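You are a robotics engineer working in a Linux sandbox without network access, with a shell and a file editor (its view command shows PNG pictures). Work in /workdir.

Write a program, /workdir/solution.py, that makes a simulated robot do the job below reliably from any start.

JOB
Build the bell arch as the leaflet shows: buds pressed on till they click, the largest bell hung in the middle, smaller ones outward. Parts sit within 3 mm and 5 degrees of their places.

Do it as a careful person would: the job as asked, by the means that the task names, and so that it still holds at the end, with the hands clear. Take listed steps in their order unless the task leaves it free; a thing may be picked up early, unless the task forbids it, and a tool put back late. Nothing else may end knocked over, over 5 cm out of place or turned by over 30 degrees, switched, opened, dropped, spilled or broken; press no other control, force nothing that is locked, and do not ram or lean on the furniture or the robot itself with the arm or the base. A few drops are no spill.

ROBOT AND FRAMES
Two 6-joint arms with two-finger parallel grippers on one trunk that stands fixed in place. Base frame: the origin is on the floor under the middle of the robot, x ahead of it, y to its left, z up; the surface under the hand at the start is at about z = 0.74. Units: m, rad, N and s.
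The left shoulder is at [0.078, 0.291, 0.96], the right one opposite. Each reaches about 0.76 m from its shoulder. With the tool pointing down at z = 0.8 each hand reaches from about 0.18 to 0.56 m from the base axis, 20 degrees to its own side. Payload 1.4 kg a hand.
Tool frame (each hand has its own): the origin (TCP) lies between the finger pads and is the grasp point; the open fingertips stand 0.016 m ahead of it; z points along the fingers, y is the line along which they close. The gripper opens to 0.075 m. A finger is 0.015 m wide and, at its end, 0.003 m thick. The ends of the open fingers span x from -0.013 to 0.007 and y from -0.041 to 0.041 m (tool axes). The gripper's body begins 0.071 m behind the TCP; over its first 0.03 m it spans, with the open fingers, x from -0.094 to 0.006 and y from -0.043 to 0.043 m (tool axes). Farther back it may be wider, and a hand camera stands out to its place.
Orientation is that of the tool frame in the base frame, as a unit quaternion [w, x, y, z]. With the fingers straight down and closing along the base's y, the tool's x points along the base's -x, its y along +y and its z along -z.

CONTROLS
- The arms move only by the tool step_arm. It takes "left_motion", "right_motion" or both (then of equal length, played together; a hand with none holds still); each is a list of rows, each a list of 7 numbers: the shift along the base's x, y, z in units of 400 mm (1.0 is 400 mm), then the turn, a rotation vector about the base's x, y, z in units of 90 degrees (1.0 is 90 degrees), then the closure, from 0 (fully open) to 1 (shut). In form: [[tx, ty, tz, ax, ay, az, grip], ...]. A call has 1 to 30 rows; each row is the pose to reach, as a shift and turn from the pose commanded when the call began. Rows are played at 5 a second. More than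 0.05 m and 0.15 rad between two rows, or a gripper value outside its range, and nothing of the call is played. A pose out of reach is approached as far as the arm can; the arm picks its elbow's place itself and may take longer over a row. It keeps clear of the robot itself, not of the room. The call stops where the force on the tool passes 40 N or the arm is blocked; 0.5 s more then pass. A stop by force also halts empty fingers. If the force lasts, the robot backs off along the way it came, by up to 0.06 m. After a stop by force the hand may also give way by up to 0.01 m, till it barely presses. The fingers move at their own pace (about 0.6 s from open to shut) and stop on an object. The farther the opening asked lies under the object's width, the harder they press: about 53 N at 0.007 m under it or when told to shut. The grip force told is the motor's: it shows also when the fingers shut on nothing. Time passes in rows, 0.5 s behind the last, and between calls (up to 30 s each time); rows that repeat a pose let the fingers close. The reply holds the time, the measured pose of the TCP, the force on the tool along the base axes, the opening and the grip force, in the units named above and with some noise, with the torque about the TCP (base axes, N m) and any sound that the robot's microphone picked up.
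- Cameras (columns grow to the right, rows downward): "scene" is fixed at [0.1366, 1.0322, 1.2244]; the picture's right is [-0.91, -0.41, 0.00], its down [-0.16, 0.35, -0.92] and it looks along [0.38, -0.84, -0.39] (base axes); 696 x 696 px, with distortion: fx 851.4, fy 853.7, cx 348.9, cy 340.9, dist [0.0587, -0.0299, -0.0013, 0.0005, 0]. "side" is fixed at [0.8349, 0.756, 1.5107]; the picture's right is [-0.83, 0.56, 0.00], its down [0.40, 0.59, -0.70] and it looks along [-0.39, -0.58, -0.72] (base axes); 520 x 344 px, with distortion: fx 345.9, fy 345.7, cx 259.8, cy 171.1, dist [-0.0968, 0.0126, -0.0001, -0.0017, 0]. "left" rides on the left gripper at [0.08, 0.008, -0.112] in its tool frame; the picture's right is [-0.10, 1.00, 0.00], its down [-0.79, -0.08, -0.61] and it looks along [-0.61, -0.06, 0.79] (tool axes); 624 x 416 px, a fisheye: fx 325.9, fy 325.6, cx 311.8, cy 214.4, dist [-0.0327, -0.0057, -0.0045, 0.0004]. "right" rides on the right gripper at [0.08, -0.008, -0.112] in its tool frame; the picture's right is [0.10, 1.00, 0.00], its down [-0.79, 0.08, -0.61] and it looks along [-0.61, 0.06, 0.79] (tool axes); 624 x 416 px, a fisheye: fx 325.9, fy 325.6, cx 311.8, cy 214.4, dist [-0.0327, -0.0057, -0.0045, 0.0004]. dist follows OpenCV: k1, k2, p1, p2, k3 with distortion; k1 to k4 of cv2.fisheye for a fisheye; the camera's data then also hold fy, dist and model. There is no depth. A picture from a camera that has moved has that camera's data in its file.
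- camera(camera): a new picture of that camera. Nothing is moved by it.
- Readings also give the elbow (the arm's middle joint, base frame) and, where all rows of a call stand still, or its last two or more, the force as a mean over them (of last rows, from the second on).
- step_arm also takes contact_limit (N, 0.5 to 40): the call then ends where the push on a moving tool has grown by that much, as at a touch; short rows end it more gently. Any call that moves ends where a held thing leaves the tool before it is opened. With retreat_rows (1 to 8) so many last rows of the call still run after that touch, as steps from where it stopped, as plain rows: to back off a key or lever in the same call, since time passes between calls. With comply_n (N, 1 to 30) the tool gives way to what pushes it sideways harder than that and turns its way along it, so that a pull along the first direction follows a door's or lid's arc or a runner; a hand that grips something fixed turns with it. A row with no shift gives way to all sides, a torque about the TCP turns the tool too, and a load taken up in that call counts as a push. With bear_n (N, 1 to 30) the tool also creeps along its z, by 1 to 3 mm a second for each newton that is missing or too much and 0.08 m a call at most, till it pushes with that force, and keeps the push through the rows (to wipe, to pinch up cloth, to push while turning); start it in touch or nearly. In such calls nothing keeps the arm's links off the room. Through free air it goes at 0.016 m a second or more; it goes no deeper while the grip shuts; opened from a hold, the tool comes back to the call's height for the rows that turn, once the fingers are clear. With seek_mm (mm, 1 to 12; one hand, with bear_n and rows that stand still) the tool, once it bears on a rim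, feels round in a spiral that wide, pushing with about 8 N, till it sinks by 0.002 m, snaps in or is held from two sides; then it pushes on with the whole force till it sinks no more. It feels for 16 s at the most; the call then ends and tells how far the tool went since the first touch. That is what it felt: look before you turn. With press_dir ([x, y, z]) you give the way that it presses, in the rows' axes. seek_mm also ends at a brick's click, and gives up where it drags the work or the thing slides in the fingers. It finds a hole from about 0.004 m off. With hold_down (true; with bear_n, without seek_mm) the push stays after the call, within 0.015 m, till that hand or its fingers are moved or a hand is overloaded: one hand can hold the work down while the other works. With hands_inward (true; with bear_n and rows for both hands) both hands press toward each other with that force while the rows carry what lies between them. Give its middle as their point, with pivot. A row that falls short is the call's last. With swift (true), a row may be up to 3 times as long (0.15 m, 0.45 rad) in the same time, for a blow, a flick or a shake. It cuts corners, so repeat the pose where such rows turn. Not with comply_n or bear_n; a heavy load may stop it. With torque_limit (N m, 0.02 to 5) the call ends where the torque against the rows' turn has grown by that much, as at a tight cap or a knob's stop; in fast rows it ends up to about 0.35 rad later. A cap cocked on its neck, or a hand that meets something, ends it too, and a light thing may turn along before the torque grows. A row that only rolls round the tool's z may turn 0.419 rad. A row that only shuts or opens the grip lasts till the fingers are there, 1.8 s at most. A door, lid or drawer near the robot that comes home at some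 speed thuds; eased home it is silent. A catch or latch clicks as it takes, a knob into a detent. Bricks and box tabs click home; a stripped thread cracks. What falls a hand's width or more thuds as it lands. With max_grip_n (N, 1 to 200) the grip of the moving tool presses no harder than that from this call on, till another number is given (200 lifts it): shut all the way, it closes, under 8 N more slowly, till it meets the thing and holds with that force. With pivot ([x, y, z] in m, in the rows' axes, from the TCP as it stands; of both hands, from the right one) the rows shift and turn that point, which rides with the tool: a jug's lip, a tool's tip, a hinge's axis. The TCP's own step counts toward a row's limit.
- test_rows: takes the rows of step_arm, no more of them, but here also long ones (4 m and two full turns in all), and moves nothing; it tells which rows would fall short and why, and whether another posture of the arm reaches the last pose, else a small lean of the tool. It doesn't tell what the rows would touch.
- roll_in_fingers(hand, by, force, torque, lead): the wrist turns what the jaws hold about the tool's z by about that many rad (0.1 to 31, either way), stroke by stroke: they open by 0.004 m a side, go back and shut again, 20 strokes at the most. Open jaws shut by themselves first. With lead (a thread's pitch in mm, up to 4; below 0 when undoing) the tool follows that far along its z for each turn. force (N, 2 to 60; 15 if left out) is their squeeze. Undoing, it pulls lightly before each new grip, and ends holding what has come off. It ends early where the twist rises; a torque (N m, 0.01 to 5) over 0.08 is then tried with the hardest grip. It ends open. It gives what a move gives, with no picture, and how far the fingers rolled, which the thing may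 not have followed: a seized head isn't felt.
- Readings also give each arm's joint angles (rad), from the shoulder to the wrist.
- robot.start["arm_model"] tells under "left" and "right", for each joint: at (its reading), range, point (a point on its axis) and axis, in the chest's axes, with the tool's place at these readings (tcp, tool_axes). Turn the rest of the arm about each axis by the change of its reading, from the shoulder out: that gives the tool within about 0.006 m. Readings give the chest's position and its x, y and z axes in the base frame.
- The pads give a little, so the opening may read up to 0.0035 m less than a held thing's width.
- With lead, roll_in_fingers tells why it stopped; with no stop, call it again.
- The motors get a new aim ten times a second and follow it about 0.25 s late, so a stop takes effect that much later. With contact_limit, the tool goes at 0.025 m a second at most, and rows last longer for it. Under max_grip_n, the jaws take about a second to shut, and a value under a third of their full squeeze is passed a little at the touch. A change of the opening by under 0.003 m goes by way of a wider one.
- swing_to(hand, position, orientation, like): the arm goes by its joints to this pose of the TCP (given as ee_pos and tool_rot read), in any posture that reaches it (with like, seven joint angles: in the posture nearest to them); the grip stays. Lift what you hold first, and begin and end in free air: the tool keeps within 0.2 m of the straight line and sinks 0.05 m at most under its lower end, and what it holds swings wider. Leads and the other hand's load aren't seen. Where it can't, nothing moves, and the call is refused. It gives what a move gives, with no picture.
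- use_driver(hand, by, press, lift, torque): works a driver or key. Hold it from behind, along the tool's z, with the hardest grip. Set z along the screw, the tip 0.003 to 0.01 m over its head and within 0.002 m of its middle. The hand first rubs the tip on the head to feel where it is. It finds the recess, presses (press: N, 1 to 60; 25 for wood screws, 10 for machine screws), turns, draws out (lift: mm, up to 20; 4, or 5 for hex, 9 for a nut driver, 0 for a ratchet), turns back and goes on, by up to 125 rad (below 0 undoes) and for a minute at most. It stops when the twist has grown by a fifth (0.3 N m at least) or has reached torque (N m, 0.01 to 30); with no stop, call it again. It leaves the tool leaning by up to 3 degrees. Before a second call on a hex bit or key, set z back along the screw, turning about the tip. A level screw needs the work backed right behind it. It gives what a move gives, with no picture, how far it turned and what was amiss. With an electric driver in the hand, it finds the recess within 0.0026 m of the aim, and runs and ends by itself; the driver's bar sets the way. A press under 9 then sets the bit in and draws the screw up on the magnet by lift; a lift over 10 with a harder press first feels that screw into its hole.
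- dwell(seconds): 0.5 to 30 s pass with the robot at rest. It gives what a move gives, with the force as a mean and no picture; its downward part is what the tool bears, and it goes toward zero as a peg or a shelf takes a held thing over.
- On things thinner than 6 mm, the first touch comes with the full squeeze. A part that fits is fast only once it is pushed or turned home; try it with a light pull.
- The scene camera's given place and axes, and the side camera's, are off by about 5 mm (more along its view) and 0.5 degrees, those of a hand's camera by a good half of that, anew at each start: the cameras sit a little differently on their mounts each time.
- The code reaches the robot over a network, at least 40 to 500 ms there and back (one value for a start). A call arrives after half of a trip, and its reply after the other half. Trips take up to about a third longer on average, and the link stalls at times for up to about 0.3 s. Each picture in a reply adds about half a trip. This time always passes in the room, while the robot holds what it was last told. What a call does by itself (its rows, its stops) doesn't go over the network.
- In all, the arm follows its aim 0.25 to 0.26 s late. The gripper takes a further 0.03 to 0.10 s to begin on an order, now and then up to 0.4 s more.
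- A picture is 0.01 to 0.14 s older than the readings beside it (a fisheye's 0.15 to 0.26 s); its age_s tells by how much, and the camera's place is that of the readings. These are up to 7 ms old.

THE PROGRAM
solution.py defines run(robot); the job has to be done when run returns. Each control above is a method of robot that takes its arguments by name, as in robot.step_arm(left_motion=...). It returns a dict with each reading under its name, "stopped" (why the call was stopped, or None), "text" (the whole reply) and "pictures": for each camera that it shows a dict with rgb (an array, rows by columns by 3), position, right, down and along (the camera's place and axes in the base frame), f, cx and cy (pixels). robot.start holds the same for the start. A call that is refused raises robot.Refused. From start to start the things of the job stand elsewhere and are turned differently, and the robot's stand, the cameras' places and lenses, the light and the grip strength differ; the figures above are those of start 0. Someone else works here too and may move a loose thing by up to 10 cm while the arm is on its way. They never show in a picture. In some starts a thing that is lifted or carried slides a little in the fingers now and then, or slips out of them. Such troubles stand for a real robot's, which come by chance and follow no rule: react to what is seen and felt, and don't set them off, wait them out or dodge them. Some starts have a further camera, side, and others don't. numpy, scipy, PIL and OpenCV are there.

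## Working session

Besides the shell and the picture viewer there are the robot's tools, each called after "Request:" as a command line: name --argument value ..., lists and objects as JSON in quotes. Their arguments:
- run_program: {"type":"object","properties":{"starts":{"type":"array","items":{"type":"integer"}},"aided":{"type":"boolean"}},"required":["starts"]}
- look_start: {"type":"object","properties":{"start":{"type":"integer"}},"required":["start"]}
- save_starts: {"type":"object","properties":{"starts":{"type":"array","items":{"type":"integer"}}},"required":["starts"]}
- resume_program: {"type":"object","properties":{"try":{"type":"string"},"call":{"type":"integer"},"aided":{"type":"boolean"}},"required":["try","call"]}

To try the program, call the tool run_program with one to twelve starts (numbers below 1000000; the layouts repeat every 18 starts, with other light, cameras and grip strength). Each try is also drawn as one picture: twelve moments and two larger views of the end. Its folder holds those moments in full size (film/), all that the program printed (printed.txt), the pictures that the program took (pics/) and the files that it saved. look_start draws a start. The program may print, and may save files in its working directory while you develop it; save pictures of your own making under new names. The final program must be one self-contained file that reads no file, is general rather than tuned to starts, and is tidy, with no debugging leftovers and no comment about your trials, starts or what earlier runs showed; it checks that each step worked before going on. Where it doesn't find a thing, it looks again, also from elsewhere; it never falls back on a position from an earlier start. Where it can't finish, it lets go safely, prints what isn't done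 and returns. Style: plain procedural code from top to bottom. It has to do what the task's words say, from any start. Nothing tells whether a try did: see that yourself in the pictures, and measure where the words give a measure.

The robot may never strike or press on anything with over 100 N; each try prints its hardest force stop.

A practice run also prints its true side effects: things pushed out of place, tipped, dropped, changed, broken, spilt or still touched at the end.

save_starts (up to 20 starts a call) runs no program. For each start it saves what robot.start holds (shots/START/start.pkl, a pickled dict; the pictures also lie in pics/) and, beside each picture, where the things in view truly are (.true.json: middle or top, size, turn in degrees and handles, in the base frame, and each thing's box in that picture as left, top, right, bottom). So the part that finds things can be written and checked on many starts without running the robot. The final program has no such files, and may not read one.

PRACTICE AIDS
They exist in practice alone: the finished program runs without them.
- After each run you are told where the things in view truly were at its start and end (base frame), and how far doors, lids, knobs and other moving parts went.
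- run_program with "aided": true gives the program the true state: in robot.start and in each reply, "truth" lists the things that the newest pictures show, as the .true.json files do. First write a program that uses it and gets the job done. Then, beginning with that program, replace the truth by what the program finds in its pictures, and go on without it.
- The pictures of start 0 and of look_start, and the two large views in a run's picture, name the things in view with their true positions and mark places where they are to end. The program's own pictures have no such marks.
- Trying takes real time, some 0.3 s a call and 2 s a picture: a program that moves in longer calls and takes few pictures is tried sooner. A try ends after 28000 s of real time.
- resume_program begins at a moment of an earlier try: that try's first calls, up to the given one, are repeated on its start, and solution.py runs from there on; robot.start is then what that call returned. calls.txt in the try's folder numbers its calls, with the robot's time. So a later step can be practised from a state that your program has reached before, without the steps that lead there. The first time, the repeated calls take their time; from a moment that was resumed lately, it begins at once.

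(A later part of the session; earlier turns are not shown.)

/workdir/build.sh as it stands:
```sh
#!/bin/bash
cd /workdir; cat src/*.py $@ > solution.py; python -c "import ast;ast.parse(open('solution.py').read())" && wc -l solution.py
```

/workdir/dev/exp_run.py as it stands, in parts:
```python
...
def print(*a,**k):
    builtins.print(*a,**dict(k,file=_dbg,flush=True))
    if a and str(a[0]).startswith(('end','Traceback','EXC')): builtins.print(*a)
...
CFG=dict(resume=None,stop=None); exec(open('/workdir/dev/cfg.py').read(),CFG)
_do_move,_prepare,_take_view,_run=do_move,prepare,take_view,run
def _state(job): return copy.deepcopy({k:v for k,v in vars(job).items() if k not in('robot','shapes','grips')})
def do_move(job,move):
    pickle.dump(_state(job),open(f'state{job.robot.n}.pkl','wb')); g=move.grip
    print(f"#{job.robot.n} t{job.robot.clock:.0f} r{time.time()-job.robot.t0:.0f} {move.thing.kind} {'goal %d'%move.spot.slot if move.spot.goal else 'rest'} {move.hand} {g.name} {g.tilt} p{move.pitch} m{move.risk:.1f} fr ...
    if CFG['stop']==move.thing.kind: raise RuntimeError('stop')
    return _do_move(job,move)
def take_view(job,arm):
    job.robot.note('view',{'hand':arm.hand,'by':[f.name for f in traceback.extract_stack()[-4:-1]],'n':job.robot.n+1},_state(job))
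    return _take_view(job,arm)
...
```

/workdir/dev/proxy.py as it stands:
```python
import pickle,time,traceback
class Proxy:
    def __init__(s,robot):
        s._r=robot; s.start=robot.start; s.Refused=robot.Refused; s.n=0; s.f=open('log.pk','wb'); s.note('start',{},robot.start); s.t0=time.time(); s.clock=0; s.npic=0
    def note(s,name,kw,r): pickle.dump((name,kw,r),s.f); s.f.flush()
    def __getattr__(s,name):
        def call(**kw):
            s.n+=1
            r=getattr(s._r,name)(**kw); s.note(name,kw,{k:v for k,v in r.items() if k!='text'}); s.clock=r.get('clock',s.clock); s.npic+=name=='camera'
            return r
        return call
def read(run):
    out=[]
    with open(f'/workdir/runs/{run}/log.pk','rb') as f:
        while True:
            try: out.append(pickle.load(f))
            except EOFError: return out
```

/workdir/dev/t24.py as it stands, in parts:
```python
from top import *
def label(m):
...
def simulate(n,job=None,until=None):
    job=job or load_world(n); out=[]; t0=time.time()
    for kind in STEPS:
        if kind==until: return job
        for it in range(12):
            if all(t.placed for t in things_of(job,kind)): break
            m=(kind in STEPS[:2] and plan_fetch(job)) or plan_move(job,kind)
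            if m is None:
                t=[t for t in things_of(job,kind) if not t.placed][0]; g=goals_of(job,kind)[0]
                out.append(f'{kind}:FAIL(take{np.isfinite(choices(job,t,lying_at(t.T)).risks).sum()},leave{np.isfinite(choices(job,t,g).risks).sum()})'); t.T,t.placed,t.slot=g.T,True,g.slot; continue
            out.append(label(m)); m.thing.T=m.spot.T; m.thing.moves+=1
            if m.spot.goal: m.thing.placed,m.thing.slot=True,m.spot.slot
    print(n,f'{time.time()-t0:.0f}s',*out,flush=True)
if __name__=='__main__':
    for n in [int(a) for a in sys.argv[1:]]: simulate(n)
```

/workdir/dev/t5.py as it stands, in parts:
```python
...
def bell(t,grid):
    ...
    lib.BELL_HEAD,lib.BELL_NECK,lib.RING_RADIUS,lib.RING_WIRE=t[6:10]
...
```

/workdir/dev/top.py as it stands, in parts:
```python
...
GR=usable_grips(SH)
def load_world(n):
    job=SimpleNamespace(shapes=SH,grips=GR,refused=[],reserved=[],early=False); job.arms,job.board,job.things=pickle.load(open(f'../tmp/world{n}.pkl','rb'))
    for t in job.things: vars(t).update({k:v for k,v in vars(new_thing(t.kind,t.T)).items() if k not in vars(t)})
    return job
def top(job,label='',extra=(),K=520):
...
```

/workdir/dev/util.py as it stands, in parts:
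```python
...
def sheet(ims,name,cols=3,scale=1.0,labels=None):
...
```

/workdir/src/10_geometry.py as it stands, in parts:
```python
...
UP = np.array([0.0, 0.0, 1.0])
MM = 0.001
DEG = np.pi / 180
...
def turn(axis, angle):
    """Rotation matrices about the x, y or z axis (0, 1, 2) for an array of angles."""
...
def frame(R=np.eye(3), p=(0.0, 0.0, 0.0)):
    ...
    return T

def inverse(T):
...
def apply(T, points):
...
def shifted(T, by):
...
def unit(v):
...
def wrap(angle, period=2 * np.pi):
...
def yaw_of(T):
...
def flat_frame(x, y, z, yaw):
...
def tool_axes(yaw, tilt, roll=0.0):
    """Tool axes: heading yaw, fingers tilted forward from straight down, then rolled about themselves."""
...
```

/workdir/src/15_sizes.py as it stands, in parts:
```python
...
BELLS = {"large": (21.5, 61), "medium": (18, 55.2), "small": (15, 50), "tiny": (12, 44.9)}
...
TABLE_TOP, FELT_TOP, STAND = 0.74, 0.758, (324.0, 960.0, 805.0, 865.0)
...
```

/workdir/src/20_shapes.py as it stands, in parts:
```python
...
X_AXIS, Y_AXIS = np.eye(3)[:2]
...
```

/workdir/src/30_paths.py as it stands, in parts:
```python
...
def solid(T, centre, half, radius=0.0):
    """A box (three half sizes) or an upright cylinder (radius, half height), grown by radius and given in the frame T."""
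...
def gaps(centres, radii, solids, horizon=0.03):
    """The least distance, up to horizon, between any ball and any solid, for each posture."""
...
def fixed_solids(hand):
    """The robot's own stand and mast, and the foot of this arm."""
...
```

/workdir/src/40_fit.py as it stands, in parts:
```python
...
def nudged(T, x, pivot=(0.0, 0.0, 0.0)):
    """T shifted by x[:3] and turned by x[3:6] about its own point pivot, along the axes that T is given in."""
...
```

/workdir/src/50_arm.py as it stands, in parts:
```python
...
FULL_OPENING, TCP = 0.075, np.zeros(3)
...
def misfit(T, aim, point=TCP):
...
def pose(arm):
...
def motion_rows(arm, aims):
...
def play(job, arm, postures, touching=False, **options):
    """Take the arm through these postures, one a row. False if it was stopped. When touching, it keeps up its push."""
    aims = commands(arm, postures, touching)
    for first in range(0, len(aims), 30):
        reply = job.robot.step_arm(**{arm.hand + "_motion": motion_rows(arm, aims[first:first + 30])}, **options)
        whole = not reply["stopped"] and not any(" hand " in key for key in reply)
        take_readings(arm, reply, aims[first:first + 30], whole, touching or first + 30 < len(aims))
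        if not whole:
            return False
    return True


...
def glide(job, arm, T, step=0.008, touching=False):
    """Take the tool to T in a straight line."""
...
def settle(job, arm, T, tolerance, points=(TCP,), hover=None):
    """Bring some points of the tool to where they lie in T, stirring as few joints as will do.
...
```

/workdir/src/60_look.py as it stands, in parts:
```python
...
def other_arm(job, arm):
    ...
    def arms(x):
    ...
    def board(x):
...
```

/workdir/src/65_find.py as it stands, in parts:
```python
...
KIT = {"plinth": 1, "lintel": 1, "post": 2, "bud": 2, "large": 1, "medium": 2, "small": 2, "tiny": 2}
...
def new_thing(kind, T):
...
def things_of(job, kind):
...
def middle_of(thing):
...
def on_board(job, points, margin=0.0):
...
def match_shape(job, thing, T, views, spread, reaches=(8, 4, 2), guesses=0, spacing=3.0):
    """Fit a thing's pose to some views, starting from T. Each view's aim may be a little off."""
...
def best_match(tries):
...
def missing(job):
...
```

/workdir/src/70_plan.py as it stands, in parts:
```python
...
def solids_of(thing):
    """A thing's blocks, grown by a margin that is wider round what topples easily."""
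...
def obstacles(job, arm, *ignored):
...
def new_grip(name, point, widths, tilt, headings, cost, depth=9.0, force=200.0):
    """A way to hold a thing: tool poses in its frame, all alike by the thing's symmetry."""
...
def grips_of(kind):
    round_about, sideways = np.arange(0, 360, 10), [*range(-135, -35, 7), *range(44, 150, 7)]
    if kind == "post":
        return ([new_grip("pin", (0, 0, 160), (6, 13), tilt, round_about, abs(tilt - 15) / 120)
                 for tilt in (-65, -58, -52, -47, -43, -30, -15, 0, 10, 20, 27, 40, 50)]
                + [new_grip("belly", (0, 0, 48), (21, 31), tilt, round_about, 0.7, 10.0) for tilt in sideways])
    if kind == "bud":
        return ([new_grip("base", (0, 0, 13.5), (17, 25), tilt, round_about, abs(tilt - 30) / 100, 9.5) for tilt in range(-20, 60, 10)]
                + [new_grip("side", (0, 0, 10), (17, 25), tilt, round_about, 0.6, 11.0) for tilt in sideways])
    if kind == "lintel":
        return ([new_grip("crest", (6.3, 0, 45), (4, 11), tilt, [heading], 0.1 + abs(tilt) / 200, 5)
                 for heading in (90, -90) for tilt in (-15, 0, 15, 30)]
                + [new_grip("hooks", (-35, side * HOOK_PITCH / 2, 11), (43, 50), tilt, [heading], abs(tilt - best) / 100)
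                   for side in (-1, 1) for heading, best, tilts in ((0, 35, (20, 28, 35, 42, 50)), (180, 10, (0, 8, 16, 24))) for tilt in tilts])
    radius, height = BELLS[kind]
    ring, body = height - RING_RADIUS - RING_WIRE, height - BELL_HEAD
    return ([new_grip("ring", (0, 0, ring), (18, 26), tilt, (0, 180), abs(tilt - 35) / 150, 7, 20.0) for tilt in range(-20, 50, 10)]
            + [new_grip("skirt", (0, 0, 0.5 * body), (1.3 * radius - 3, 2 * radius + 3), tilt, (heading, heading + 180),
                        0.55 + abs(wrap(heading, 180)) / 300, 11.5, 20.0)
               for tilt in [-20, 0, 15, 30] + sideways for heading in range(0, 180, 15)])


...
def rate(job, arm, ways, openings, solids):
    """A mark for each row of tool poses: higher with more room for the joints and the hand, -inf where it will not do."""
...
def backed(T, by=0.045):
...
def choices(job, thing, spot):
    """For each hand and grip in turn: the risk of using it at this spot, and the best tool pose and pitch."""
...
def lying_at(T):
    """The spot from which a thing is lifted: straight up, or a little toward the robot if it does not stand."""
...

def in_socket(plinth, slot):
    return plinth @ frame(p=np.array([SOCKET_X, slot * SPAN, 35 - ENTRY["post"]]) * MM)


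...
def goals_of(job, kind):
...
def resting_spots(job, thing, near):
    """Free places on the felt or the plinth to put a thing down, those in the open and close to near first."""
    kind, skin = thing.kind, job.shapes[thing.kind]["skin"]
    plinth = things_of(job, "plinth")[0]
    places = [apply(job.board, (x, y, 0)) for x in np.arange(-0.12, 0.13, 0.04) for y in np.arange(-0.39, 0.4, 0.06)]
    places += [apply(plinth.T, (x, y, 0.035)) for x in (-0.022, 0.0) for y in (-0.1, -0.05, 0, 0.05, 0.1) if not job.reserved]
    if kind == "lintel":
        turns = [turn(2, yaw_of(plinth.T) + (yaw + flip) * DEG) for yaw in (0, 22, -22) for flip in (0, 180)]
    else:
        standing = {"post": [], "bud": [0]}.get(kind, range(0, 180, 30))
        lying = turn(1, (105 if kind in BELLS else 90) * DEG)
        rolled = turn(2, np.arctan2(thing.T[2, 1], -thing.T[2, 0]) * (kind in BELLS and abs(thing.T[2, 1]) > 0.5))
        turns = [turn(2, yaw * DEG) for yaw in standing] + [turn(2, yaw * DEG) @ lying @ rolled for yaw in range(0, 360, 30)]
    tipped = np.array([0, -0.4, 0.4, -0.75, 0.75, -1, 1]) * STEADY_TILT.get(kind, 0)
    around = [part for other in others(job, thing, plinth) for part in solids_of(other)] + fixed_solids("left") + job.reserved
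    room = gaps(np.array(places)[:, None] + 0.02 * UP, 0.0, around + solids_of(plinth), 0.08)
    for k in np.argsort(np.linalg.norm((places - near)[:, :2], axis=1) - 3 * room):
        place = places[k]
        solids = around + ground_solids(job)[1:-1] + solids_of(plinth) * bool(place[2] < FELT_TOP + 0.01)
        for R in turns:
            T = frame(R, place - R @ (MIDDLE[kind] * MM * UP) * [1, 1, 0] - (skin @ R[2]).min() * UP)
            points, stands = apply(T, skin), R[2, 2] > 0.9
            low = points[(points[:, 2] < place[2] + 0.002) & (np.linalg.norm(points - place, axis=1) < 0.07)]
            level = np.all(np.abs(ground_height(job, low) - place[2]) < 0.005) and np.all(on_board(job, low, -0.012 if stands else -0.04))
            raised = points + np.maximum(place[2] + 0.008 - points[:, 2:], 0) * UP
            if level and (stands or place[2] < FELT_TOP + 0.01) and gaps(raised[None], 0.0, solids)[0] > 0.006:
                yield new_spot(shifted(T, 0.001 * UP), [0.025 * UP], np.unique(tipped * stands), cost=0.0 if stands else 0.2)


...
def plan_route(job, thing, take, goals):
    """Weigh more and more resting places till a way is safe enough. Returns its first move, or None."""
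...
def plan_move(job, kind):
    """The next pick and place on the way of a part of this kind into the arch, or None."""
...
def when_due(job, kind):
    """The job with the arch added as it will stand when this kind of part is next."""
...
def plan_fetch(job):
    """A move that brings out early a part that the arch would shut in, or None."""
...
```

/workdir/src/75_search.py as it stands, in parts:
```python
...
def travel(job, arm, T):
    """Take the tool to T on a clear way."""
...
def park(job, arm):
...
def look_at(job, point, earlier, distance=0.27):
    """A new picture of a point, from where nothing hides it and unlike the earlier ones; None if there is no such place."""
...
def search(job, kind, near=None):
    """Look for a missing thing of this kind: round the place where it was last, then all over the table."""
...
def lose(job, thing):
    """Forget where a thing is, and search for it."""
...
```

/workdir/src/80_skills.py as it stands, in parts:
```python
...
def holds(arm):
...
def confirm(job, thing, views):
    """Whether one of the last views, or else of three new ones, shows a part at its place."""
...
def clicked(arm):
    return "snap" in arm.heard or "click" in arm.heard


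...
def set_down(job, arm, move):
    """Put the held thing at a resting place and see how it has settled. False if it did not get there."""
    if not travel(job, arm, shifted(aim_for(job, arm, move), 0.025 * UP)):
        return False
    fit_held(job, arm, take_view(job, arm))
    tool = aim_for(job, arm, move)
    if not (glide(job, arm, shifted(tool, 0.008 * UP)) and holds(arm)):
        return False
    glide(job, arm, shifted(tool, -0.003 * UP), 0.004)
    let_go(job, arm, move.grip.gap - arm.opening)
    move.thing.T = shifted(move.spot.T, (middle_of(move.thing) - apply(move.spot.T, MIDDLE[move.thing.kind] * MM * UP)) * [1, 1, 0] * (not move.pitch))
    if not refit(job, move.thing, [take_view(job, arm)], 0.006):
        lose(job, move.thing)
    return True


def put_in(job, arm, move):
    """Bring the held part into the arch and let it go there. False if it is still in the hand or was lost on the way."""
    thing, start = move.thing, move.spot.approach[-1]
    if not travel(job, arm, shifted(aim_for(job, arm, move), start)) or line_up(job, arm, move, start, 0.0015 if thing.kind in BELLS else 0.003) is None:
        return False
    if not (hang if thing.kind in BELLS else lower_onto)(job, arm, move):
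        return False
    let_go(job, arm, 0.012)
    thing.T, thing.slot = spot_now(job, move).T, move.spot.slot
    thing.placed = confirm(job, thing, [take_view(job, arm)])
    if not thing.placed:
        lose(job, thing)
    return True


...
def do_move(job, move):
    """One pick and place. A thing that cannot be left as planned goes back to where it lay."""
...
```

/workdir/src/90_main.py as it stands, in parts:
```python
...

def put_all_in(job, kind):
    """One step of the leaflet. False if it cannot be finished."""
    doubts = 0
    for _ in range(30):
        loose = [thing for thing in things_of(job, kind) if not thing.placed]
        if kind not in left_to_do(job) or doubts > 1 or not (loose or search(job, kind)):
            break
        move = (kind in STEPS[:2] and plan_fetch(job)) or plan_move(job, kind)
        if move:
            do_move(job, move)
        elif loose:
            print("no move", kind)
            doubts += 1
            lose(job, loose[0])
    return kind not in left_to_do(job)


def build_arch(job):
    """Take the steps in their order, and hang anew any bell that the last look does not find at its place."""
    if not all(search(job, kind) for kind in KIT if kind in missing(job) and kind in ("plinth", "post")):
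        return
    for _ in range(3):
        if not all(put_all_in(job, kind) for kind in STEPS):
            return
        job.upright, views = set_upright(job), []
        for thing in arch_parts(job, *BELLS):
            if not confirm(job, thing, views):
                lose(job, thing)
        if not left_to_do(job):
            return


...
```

```bash
cd /workdir && python - <<'E'
def sub(p,a,b):
    s=open(p).read(); assert s.count(a)==1,(p,a,s.count(a)); open(p,'w').write(s.replace(a,b))
p='src/70_plan.py'
sub(p,'''            + [new_grip("skirt", (0, 0, 0.5 * body), (1.3 * radius - 3, 2 * radius + 3), tilt, (heading, heading + 180),
                        0.55 + abs(wrap(heading, 180)) / 300, 11.5, 20.0)
               for tilt in [-20, 0, 15, 30] + sideways for heading in range(0, 180, 15)])
''','''            + [new_grip("skirt", (0, 0, share * body), (1.3 * radius - 3, 2 * radius + 3), tilt, (heading, heading + 180),
                        0.8 - share / 2 + abs(wrap(heading, 180)) / 300, 11.5, 20.0)
               for share, tilts in ((0.5, [-20, 0, 15, 30] + sideways), (0.15, range(111, 135, 3))) for tilt in tilts for heading in range(0, 180, 15)])
''')
sub(p,'''        standing = {"post": [], "bud": [0]}.get(kind, range(0, 180, 30))
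''','''        standing = range(0, 180, 30) if kind in BELLS else [0]
''')
sub(p,'''np.unique(tipped * stands), cost=0.0 if stands else 0.2)''','''np.unique(tipped * stands), cost=0.7 * (kind == "post") if stands else 0.2)''')
p='src/80_skills.py'
sub(p,'''    if not (glide(job, arm, shifted(tool, 0.008 * UP)) and holds(arm)):
        return False
''','''    glide(job, arm, shifted(tool, 0.008 * UP))
    settle(job, arm, shifted(tool, 0.008 * UP), 0.003, [TCP, arm.grasp[:3, 3]])
    if not holds(arm):
        return False
''')
E
cat > src/85_plinth.py <<'E'


# ---------------------------------------------------------------- bringing the plinth within reach

def can_build(job):
    """Whether the plinth lies flat and the hands can reach all places of the arch."""
    plinth = things_of(job, "plinth")[0]
    bare = SimpleNamespace(**dict(vars(job), things=[plinth] + things_of(job, "leaflet")))
    return plinth.T[2, 2] > np.cos(2 * DEG) and all(choices(future, new_thing(kind, None), spot).risks.min() < 0.8
                                                    for kind in STEPS for future in [when_due(bare, kind)] for spot in goals_of(future, kind))


def towed(job, T, slot, by):
    """The plinth's pose when a socket is drawn by so much. It trails like a cart, more sharply while it overhangs the board."""
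    axle = 0.25 if on_board(job, in_socket(T, -slot)[:3, 3], 0.01) else 0.16
    for _ in range(10):
        T = nudged(T, np.r_[by, 0, 0, -slot * (by @ T[:3, 0]) / axle] / 10, in_socket(frame(), slot)[:3, 3])
    return T


def best_hitch(job, T, slot, by, solids):
    """The mark, arm and tool pose that are best for drawing a socket by so much with shut fingertips in it."""
    R = np.array([tool_axes(yaw * DEG, tilt * DEG) for yaw in range(-90, 91, 15) for tilt in (14, 22, 32)])
    tools = frame(R, apply(in_socket(T, slot), 0.014 * UP) - R @ (0.001, 0, 0.016))
    ways = np.stack([shifted(tools, shift) for shift in (0, by, 0.05 * UP, by + 0.05 * UP)], 1)
    options = [(marks.max(), arm, tools[np.argmax(marks)])
               for arm in job.arms.values() for marks in [rate(job, arm, ways, np.zeros(len(tools)), solids) - np.abs(R[:, 2, 2] + 0.93)]]
    return max(options, key=lambda option: option[0])


def plan_tow(job):
    """Short strokes (socket, shift, plinth's pose after) that bring the plinth close behind the board's ribs."""
    T = things_of(job, "plinth")[0].T
    T, strokes = flat_frame(*T[:2, 3], FELT_TOP, yaw_of(T)), []
    goal = job.board @ flat_frame(0.004, 0, 0, np.pi * (T[:3, 0] @ job.board[:3, 0] < -0.5))
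    solids = fixed_solids("left") + solids_of(things_of(job, "leaflet")[0])
    for _ in range(20):
        misses = {slot: (in_socket(goal, slot) - in_socket(T, slot))[:3, 3] for slot in (-1, 1)}
        options = [(np.linalg.norm(miss), slot, unit(miss) * min(np.linalg.norm(miss), 0.055)) for slot, miss in misses.items()]
        options = [(far, slot, by) for far, slot, by in options if far > 0.008 and best_hitch(job, T, slot, by, solids)[0] > 0.7]
        if not options:
            break
        _, slot, by = max(options, key=lambda option: option[0])
        T = towed(job, T, slot, by)
        strokes.append((slot, by, T))
    return strokes


def plan_clearing(job, strokes):
    """A move that takes a part out of the plinth's way, or None."""
    swept = [solid(T, (0, 0, 0.03), (0.05, 0.195, 0.05), 0.012) for _, _, T in strokes]
    done = SimpleNamespace(**dict(vars(job), things=[new_thing("plinth", strokes[-1][2])] + job.things))
    for thing in (thing for thing in job.things if thing.kind in STEPS):
        if gaps(apply(thing.T, job.shapes[thing.kind]["skin"])[None], 0.0, swept)[0] < 0:
            future = when_due(done, thing.kind)
            future.reserved = [(R, centre, half, 0.025) for R, centre, half, _ in swept]
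            move = plan_route(future, thing, choices(job, thing, lying_at(thing.T)), [choices(future, thing, spot) for spot in goals_of(future, thing.kind)])
            if move:
                return move
    return None


def refit_plinth(job, view, guesses):
    """Fit the plinth from each of some poses and keep the best. False if the picture shows it at none."""
    plinth = things_of(job, "plinth")[0]
    found = best_match([match_shape(job, plinth, T, [view], [0.005, 0.005, 0.003, 0.02, 0.02, 0.04], (28, 14, 7, 4, 2), 400, 4.0) for T in guesses])
    if found["match"] > 0.4:
        plinth.T = found["T"]
    return found["match"] > 0.4


def tow(job, slot, by):
    """One stroke. False if the plinth is not seen afterwards."""
    plinth = things_of(job, "plinth")[0]
    mark, arm, tool = best_hitch(job, plinth.T, slot, by, obstacles(job, arm=job.arms["left"], *()) )
E
python - <<'E'
p='/workdir/src/85_plinth.py'; s=open(p).read(); s=s[:s.index('def tow(job')]
s+='''def tow(job, slot, by):
    """One stroke. False if the plinth is not found where it should be, before or after."""
    plinth = things_of(job, "plinth")[0]
    mark, arm, tool = best_hitch(job, plinth.T, slot, by, obstacles(job, job.arms["left"], plinth))
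    arm.asked, local = 0.0, inverse(plinth.T) @ tool
    if np.isinf(mark) or not (park(job, other_arm(job, arm)) and travel(job, arm, shifted(tool, 0.05 * UP))):
        job.refused.append((arm.hand, tool))
        return True
    if not refit_plinth(job, take_view(job, arm), [plinth.T]):
        return False
    tool, flat = plinth.T @ local, flat_frame(*plinth.T[:2, 3], FELT_TOP, yaw_of(plinth.T))
    glide(job, arm, shifted(tool, 0.012 * UP))
    settle(job, arm, shifted(tool, 0.012 * UP), 0.001)
    tool = shifted(tool, ((in_socket(flat, slot) - in_socket(plinth.T, slot))[2, 3] - 0.004) * UP)
    glide(job, arm, tool, 0.004)
    print("  hitch", misfit(pose(arm), tool)[:3] * 1000, arm.force)
    glide(job, arm, shifted(tool, by), 0.005, touching=True)
    drawn = (pose(arm) - tool)[:3, 3] * [1, 1, 0]
    print("  drawn", drawn * 1000, misfit(pose(arm), tool)[2] * 1000, arm.force)
    glide(job, arm, shifted(pose(arm), 0.05 * UP))
    guesses = [plinth.T] + [towed(job, flat, slot, share * drawn) for share in (0.5, 0.8, 1.0)]
    plinth.T = guesses[-1]
    view = look_at(job, apply(plinth.T, 0.035 * UP), [], 0.32)
    return view is not None and refit_plinth(job, view, guesses)


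def bring_plinth(job):
    """The first step of the leaflet. A plinth that lies too far out is drawn in by its sockets. False if that fails."""
    for _ in range(30):
        if can_build(job):
            return True
        strokes = plan_tow(job)
        if not strokes:
            return True
        move = plan_clearing(job, strokes)
        if move:
            do_move(job, move)
        elif not (tow(job, *strokes[0][:2]) or lose(job, things_of(job, "plinth")[0])):
            return False
    return False
'''
open(p,'w').write(s)
E
cd dev; cat > t60.py <<'E'
from t24 import *
ims=[]
for n in (7,14):
    job=load_world(n); ex=[]; ims.append(top(job,n,[(T,.05,.195) for _,_,T in plan_tow(job)]))
    for it in range(20):
        t0=time.time()
        if can_build(job): print('ok'); break
        st=plan_tow(job); m=plan_clearing(job,st) if st else None
        if not st: print('no strokes'); break
        if m: print(label(m),m.spot.T[:3,3],round(time.time()-t0)); m.thing.T=m.spot.T; m.thing.moves+=1; continue
        P=things_of(job,'plinth')[0]; h=best_hitch(job,P.T,*st[0][:2],obstacles(job,job.arms['left'],P)); print(st[0][0],st[0][1],round(h[0],2),h[1].hand,round(time.time()-t0),end=' | '); P.T=st[0][2]; ex.append((P.T,.05,.195))
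    ims.append(top(job,n,ex)); simulate(n,job)
sheet(ims,'a',2,1)
E
python t60.py & python t24.py 12 0; wait
```

```text
12 7s poLp20 poRb58 liLh28 buLb30 buLb40 laLr30 meLr30 medium:FAIL(take0,leave75) smLr30 smLr20 tiLr30 tiRr40p-12
li~Lc0 [0.29 0.54 0.76] 1
po~Rp40(0.6) [ 0.33 -0.12  0.76] 2
bu~Lb30 [0.29 0.12 0.76] 0
la~Lr30 [0.29 0.24 0.76] 1
1 [-0.    0.05  0.  ] 1.48 left 0 | 1 [-0.    0.05  0.  ] 1.48 left 0 | 1 [-0.    0.05  0.  ] 1.48 left 0 | 1 [-0.    0.05  0.  ] 1.47 left 0 | ok
7 13s poLp20 poLb58 liLh35 buLb30 buLb50 laRr40 meLr30 me~Rs72p21(1.0) meRr40 smRr40 smLr30 tiLr30 ti~Rr10 tiRr40
po~Lp20 [0.51 0.5  0.76] 1
sm~Lr30 [ 0.43 -0.16  0.76] 2
-1 [-0.05  0.01  0.  ] 1.49 left 0 | 1 [-0.05  0.    0.  ] 1.41 left 0 | -1 [-0.05  0.    0.  ] 1.48 left 1 | 1 [-0.05 -0.    0.  ] 0.92 left 1 | -1 [-0.05 -0.    0.  ] 1.48 left 1 | 1 [-0.05 -0.    0.  ] 0.61 left 1 | ok
14 11s poLp20 poRp20 liLh16 buRb30 buLb30 laLr20 meLr20 me~Rr30(0.7) meLr30p12 smLr30 smLr20 tiLr20 ti~Rr20(0.7) tiLr20
0 52s poLb58 poRp-43 li~Lc0 liLh35 buLb30 buLb30 laLr30 meLr30 me_Rs142(1.5) me~Ls72p21(1.0) meLr30 smRr40 sm_Ls135(1.5) sm~Ls72p20(0.9) smLr40 tiLr40 ti~Lr10 tiLr40
```

View /workdir/tmp/a.png

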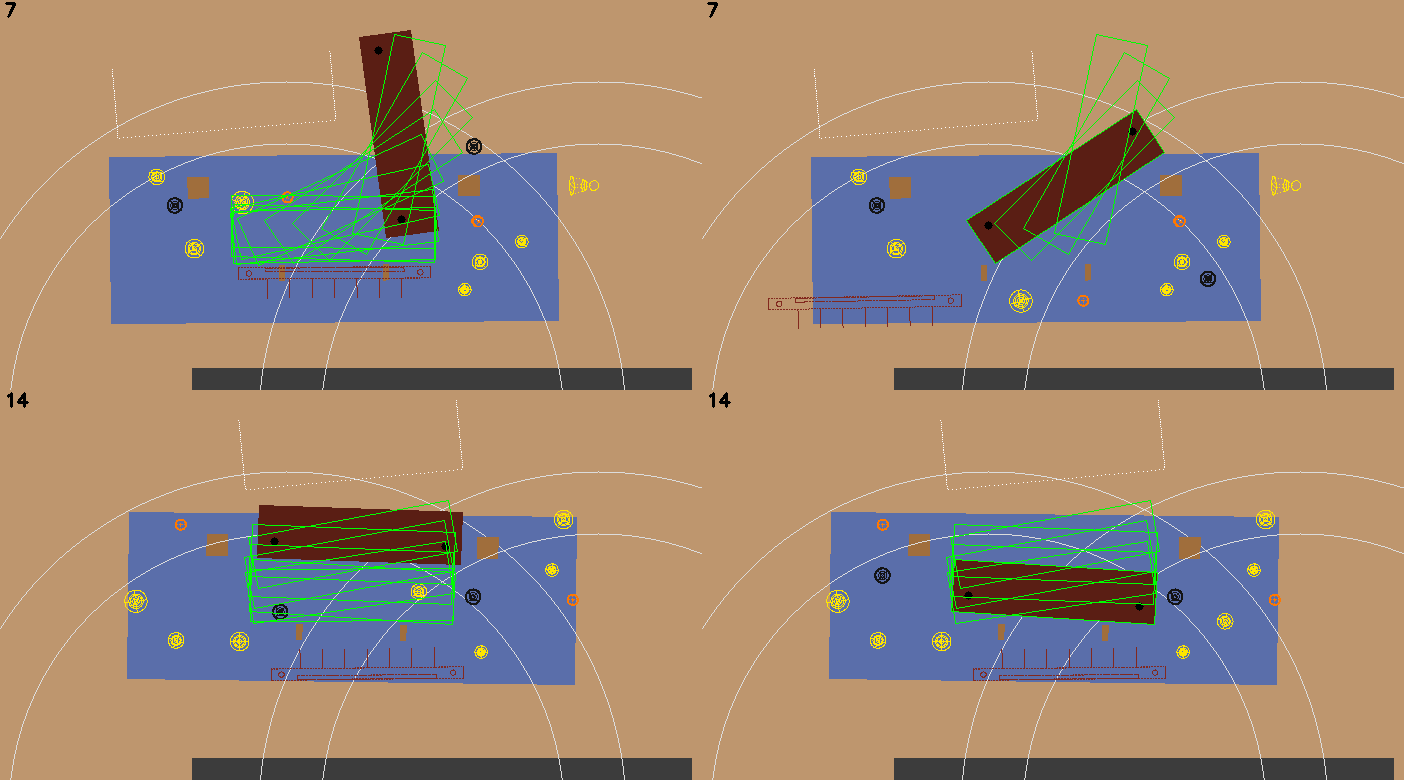

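```bash
cd /workdir && python - <<'E'
def sub(p,a,b):
    s=open(p).read(); assert s.count(a)==1,(p,a,s.count(a)); open(p,'w').write(s.replace(a,b))
p='src/85_plinth.py'
sub(p,'''    """Whether the plinth lies flat and the hands can reach all places of the arch."""''','''    """Whether the plinth lies flat on the board and the hands can reach all places of the arch."""''')
sub(p,'''    return plinth.T[2, 2] > np.cos(2 * DEG) and all(choices(future, new_thing(kind, None), spot).risks.min() < 0.8
                                                    for kind in STEPS for future in [when_due(bare, kind)] for spot in goals_of(future, kind))
''','''    flat = plinth.T[2, 2] > np.cos(2 * DEG) and all(on_board(job, in_socket(plinth.T, slot)[:3, 3], -0.015) for slot in (-1, 1))
    return flat and all(choices(future, new_thing(kind, None), spot).risks.min() < 0.8
                        for kind in STEPS for future in [when_due(bare, kind)] for spot in goals_of(future, kind))
''')
sub(p,'''    goal = job.board @ flat_frame(0.004, 0, 0, np.pi * (T[:3, 0] @ job.board[:3, 0] < -0.5))
''','''    goal = job.board @ (flat_frame(0.004, 0, 0, np.pi) if T[:3, 0] @ job.board[:3, 0] < -0.5 else flat_frame(0.022, 0, 0, 0))
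''')
sub(p,"that bring the plinth close behind the board's ribs.\"\"\"","that bring the plinth behind the board's ribs, closer if it faces away.\"\"\"")
E
cd dev; cat > t59.py <<'E'
from top import *
job=load_world(12); t=[t for t in things_of(job,'medium') if t.T[2,2]<.5][0]; ax=np.arctan2(t.T[1,2],t.T[0,2]); arm=job.arms['left']
R=tool_axes(ax-10*DEG,48*DEG,20*DEG); L=t.T[:3,:3].T@R; print('rel',np.arccos(-L[2,2])/DEG,L)
for share in (.1,.15,.25):
  for depth in (11.5,13):
    gs=[new_grip('s',(0,0,share*31.6),(20,39),tilt,(h,h+180),0,depth) for tilt in range(100,160,2) for h in range(0,180,5)]
    tools=t.T@np.concatenate([g.poses for g in gs]); ti=np.repeat([g.tilt for g in gs],2); hh=np.repeat(list(range(0,180,5))*30,2)
    m=rate(job,arm,np.stack([tools,backed(tools),shifted(tools,.035*UP-.012*X_AXIS)],1),np.full(len(tools),.054),obstacles(job,arm,t))
    print(share,depth,[(int(ti[k]),int(hh[k]),round(float(m[k]),1),round(float(tools[k,2,1]),2)) for k in np.argsort(-m)[:8] if np.isfinite(m[k])])
E
python t59.py; python t60.py | head -8
```

```text
rel 150.0066837194337 [[-0.62  0.7  -0.36]
 [-0.6  -0.72 -0.35]
 [-0.5  -0.    0.87]]
0.1 11.5 [(148, 45, 1.1, -0.24)]
0.1 13 [(150, 45, 1.4, -0.24), (148, 45, 1.2, -0.24)]
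0.15 11.5 []
0.15 13 [(148, 45, 1.1, -0.24)]
0.25 11.5 []
0.25 13 []
po~Rp40(0.6) [ 0.33 -0.12  0.76] 3
bu~Lb30p-7 [ 0.53 -0.12  0.76] 0
la~Lr30 [0.29 0.48 0.76] 1
1 [0.   0.05 0.  ] 1.48 left 0 | 1 [0.   0.05 0.  ] 1.48 left 0 | 1 [0.   0.05 0.  ] 1.48 left 0 | 1 [0.   0.05 0.  ] 1.48 left 0 | 1 [0.   0.05 0.  ] 1.48 left 0 | -1 [-0.05 -0.    0.  ] 1.41 left 0 | ok
7 17s poLp20 poLp27 li~Lc0 liLh35 buLb30 buLb40 laLr30 meLr30 me~Rs72p11(1.0) meLr20 smLr30 smLr30 tiLr30 ti~Rr10 tiRr40
po~Lp20 [0.51 0.5  0.76] 0
sm~Lr30 [ 0.43 -0.16  0.76] 2
-1 [-0.05  0.01  0.  ] 1.49 left 0 | 1 [-0.05  0.    0.  ] 1.41 left 0 | -1 [-0.05  0.    0.  ] 1.48 left 1 | 1 [-0.05 -0.    0.  ] 0.92 left 1 | -1 [-0.05 -0.    0.  ] 1.48 left 1 | 1 [-0.05 -0.    0.  ] 0.61 left 1 | ok
```

```bash
cd /workdir && python - <<'E'
def sub(p,a,b):
    s=open(p).read(); assert s.count(a)==1,(p,a,s.count(a)); open(p,'w').write(s.replace(a,b))
p='src/70_plan.py'
sub(p,'''            + [new_grip("skirt", (0, 0, share * body), (1.3 * radius - 3, 2 * radius + 3), tilt, (heading, heading + 180),
                        0.8 - share / 2 + abs(wrap(heading, 180)) / 300, 11.5, 20.0)
               for share, tilts in ((0.5, [-20, 0, 15, 30] + sideways), (0.15, range(111, 135, 3))) for tilt in tilts for heading in range(0, 180, 15)])
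''','''            + [new_grip("skirt", (0, 0, 0.5 * body), (1.3 * radius - 3, 2 * radius + 3), tilt, (heading, heading + 180),
                        0.55 + abs(wrap(heading, 180)) / 300, 11.5, 20.0)
               for tilt in [-20, 0, 15, 30] + sideways for heading in range(0, 180, 15)])
''')
sub(p,'''def in_socket(plinth''','''def add_rim_grips(job, bell):
    """For a lying bell that the usual grips can hardly reach: add the best pinches on its rim, a little askew if need be."""
    if choices(job, bell, lying_at(bell.T)).risks.min() < 1.5:
        return
    R = np.array([tool_axes(yaw * DEG, tilt * DEG, roll * DEG) for yaw in range(-90, 91, 4) for tilt in range(20, 62, 2) for roll in range(-35, 36, 7)])
    R, radius = R[np.abs(R[:, :, 1] @ bell.T[:3, 2]) < 0.35], BELLS[bell.kind][0]
    tools = frame(R, apply(bell.T, 0.004 * UP) + 0.002 * UP - R @ (-0.001, 0, 0.0115))
    ways = np.stack([tools, backed(tools), shifted(tools, lying_at(bell.T).approach[0])], 1)
    for arm in job.arms.values():
        marks = rate(job, arm, ways, np.full(len(R), (2 * radius + 18) * MM), obstacles(job, arm, bell)) - 2 * np.abs(R[:, :, 1] @ bell.T[:3, 2])
        for k in np.argsort(-marks)[:min(np.isfinite(marks).sum(), 4)]:
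            grip = new_grip("rim", (0, 0, 4), (1.5 * radius, 2 * radius + 3), 0, [0], 0.7, force=20.0)
            grip.poses = frame(turn(2, [0, np.pi])) @ inverse(bell.T) @ tools[k]
            job.grips[bell.kind].append(grip)


def in_socket(plinth''')
p='src/90_main.py'
sub(p,'''        move = (kind in STEPS[:2] and plan_fetch(job)) or plan_move(job, kind)
''','''        move = next_move(job, kind)
''')
sub(p,'''def put_all_in(job''','''def next_move(job, kind):
    for thing in job.things:
        if thing.kind in BELLS and not thing.placed and thing.T[2, 2] < 0.9:
            add_rim_grips(job, thing)
    return (kind in STEPS[:2] and plan_fetch(job)) or plan_move(job, kind)


def put_all_in(job''')
sub(p,'''    if not all(search(job, kind) for kind in KIT if kind in missing(job) and kind in ("plinth", "post")):
''','''    if not all(search(job, kind) for kind in ("plinth", "post") if kind in missing(job)) or not bring_plinth(job):
''')
sub('dev/t24.py','(kind in STEPS[:2] and plan_fetch(job)) or plan_move(job,kind)','next_move(job,kind)')
sub('dev/top.py','grips=GR,','grips={k:list(v) for k,v in GR.items()},')
E
cd dev; python t24.py 12 & python - <<'E'
from t24 import *
for dx,dy,o4 in ((0,0,-5),(.004,0,0),(-.004,0,5),(0,.005,-8)):
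    job=load_world(12); t=[t for t in things_of(job,'medium') if t.T[2,2]<.5][0]; t.T=shifted(t.T,(dx,dy,0))
    for a in job.arms.values(): a.offsets[3]=o4*DEG
    m=next_move(job,'post'); print(dx,dy,o4,label(m),[round(float(np.abs(g.poses[0][2,1])),2) for g in job.grips['medium'] if g.name=='rim'])
E
wait
```

```text
12 47s me_Lr0(1.9) poLp20 poRb58 liLh28 buLb30 buLb40 laLr30 meLr30 me~Rs72p11(1.2) meLr30 smLr30 smLr20 tiLr30 tiRr40p-12
0 0 -5 me_Lr0(1.9) [0.03, 0.04, 0.02, 0.0]
0.004 0 0 me_Lr0(2.1) [0.03, 0.04, 0.09, 0.08]
-0.004 0 5 me_Lr0(1.8) [0.02, 0.0, 0.03, 0.07]
0 0.005 -8 me_Lr0(1.8) [0.02, 0.03, 0.0, 0.04]
```

```bash
cd /workdir && python - <<'E'
def sub(p,a,b):
    s=open(p).read(); assert s.count(a)==1,(p,a,s.count(a)); open(p,'w').write(s.replace(a,b))
sub('src/50_arm.py','''        reply = job.robot.step_arm(**{arm.hand + "_motion": motion_rows(arm, aims[first:first + 30])}, **options)
''','''        try:
            reply = job.robot.step_arm(**{arm.hand + "_motion": motion_rows(arm, aims[first:first + 30])}, **options)
        except job.robot.Refused:
            return False
''')
p='src/80_skills.py'
sub(p,'''    return "snap" in arm.heard or "click" in arm.heard
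''','''    """Whether a click was heard, and no pop after it."""
    return max(arm.heard.rfind("snap"), arm.heard.rfind("click")) > arm.heard.rfind("pop")
''')
sub(p,'''    thing.placed = confirm(job, thing, [take_view(job, arm)])
    if not thing.placed:
        lose(job, thing)
''','''    if confirm(job, thing, [take_view(job, arm)]):
        thing.placed = thing.kind != "bud" or clicked(arm)
    else:
        lose(job, thing)
''')
p='dev/exp_run.py'
sub(p,"    if CFG['stop']==move.thing.kind: raise RuntimeError('stop')\n","    if CFG['stop']==move.thing.kind or job.robot.n>1150: raise RuntimeError('stop')\n")
sub(p,"def take_view(job,arm):","""_tow,_lose,_set_upright=tow,lose,set_upright
def tow(job,slot,by):
    pickle.dump(_state(job),open(f'state{job.robot.n}.pkl','wb')); P=things_of(job,'plinth')[0].T
    print(f"#{job.robot.n} t{job.robot.clock:.0f} tow",slot,by*1000,'from',(P[:3,3]*1000).round(),round(yaw_of(P)/DEG),round(np.arccos(P[2,2])/DEG,1)); return _tow(job,slot,by)
def lose(job,thing):
    n=job.robot.n; r=_lose(job,thing); print(f'  LOSE #{n}-{job.robot.n}',thing.kind,(middle_of(thing)*1000).round(),r and (middle_of(things_of(job,thing.kind)[-1])*1000).round()); return r
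def set_upright(job):
    pickle.dump(_state(job),open(f'state{job.robot.n}.pkl','wb')); print(f'#{job.robot.n} upright'); return _set_upright(job)
def take_view(job,arm):""")
sub(p,"not in('robot','shapes','grips')})","not in('robot','shapes','grips')})")
sub('dev/proxy.py',"            r=getattr(s._r,name)(**kw); s.note","            try: r=getattr(s._r,name)(**kw)\n            except s.Refused as e: s.n-=1; print('REFUSED',s.n,str(e)[:200]); raise\n            s.note")
E
./build.sh dev/exp_run.py
```

```text
2225 solution.py
```

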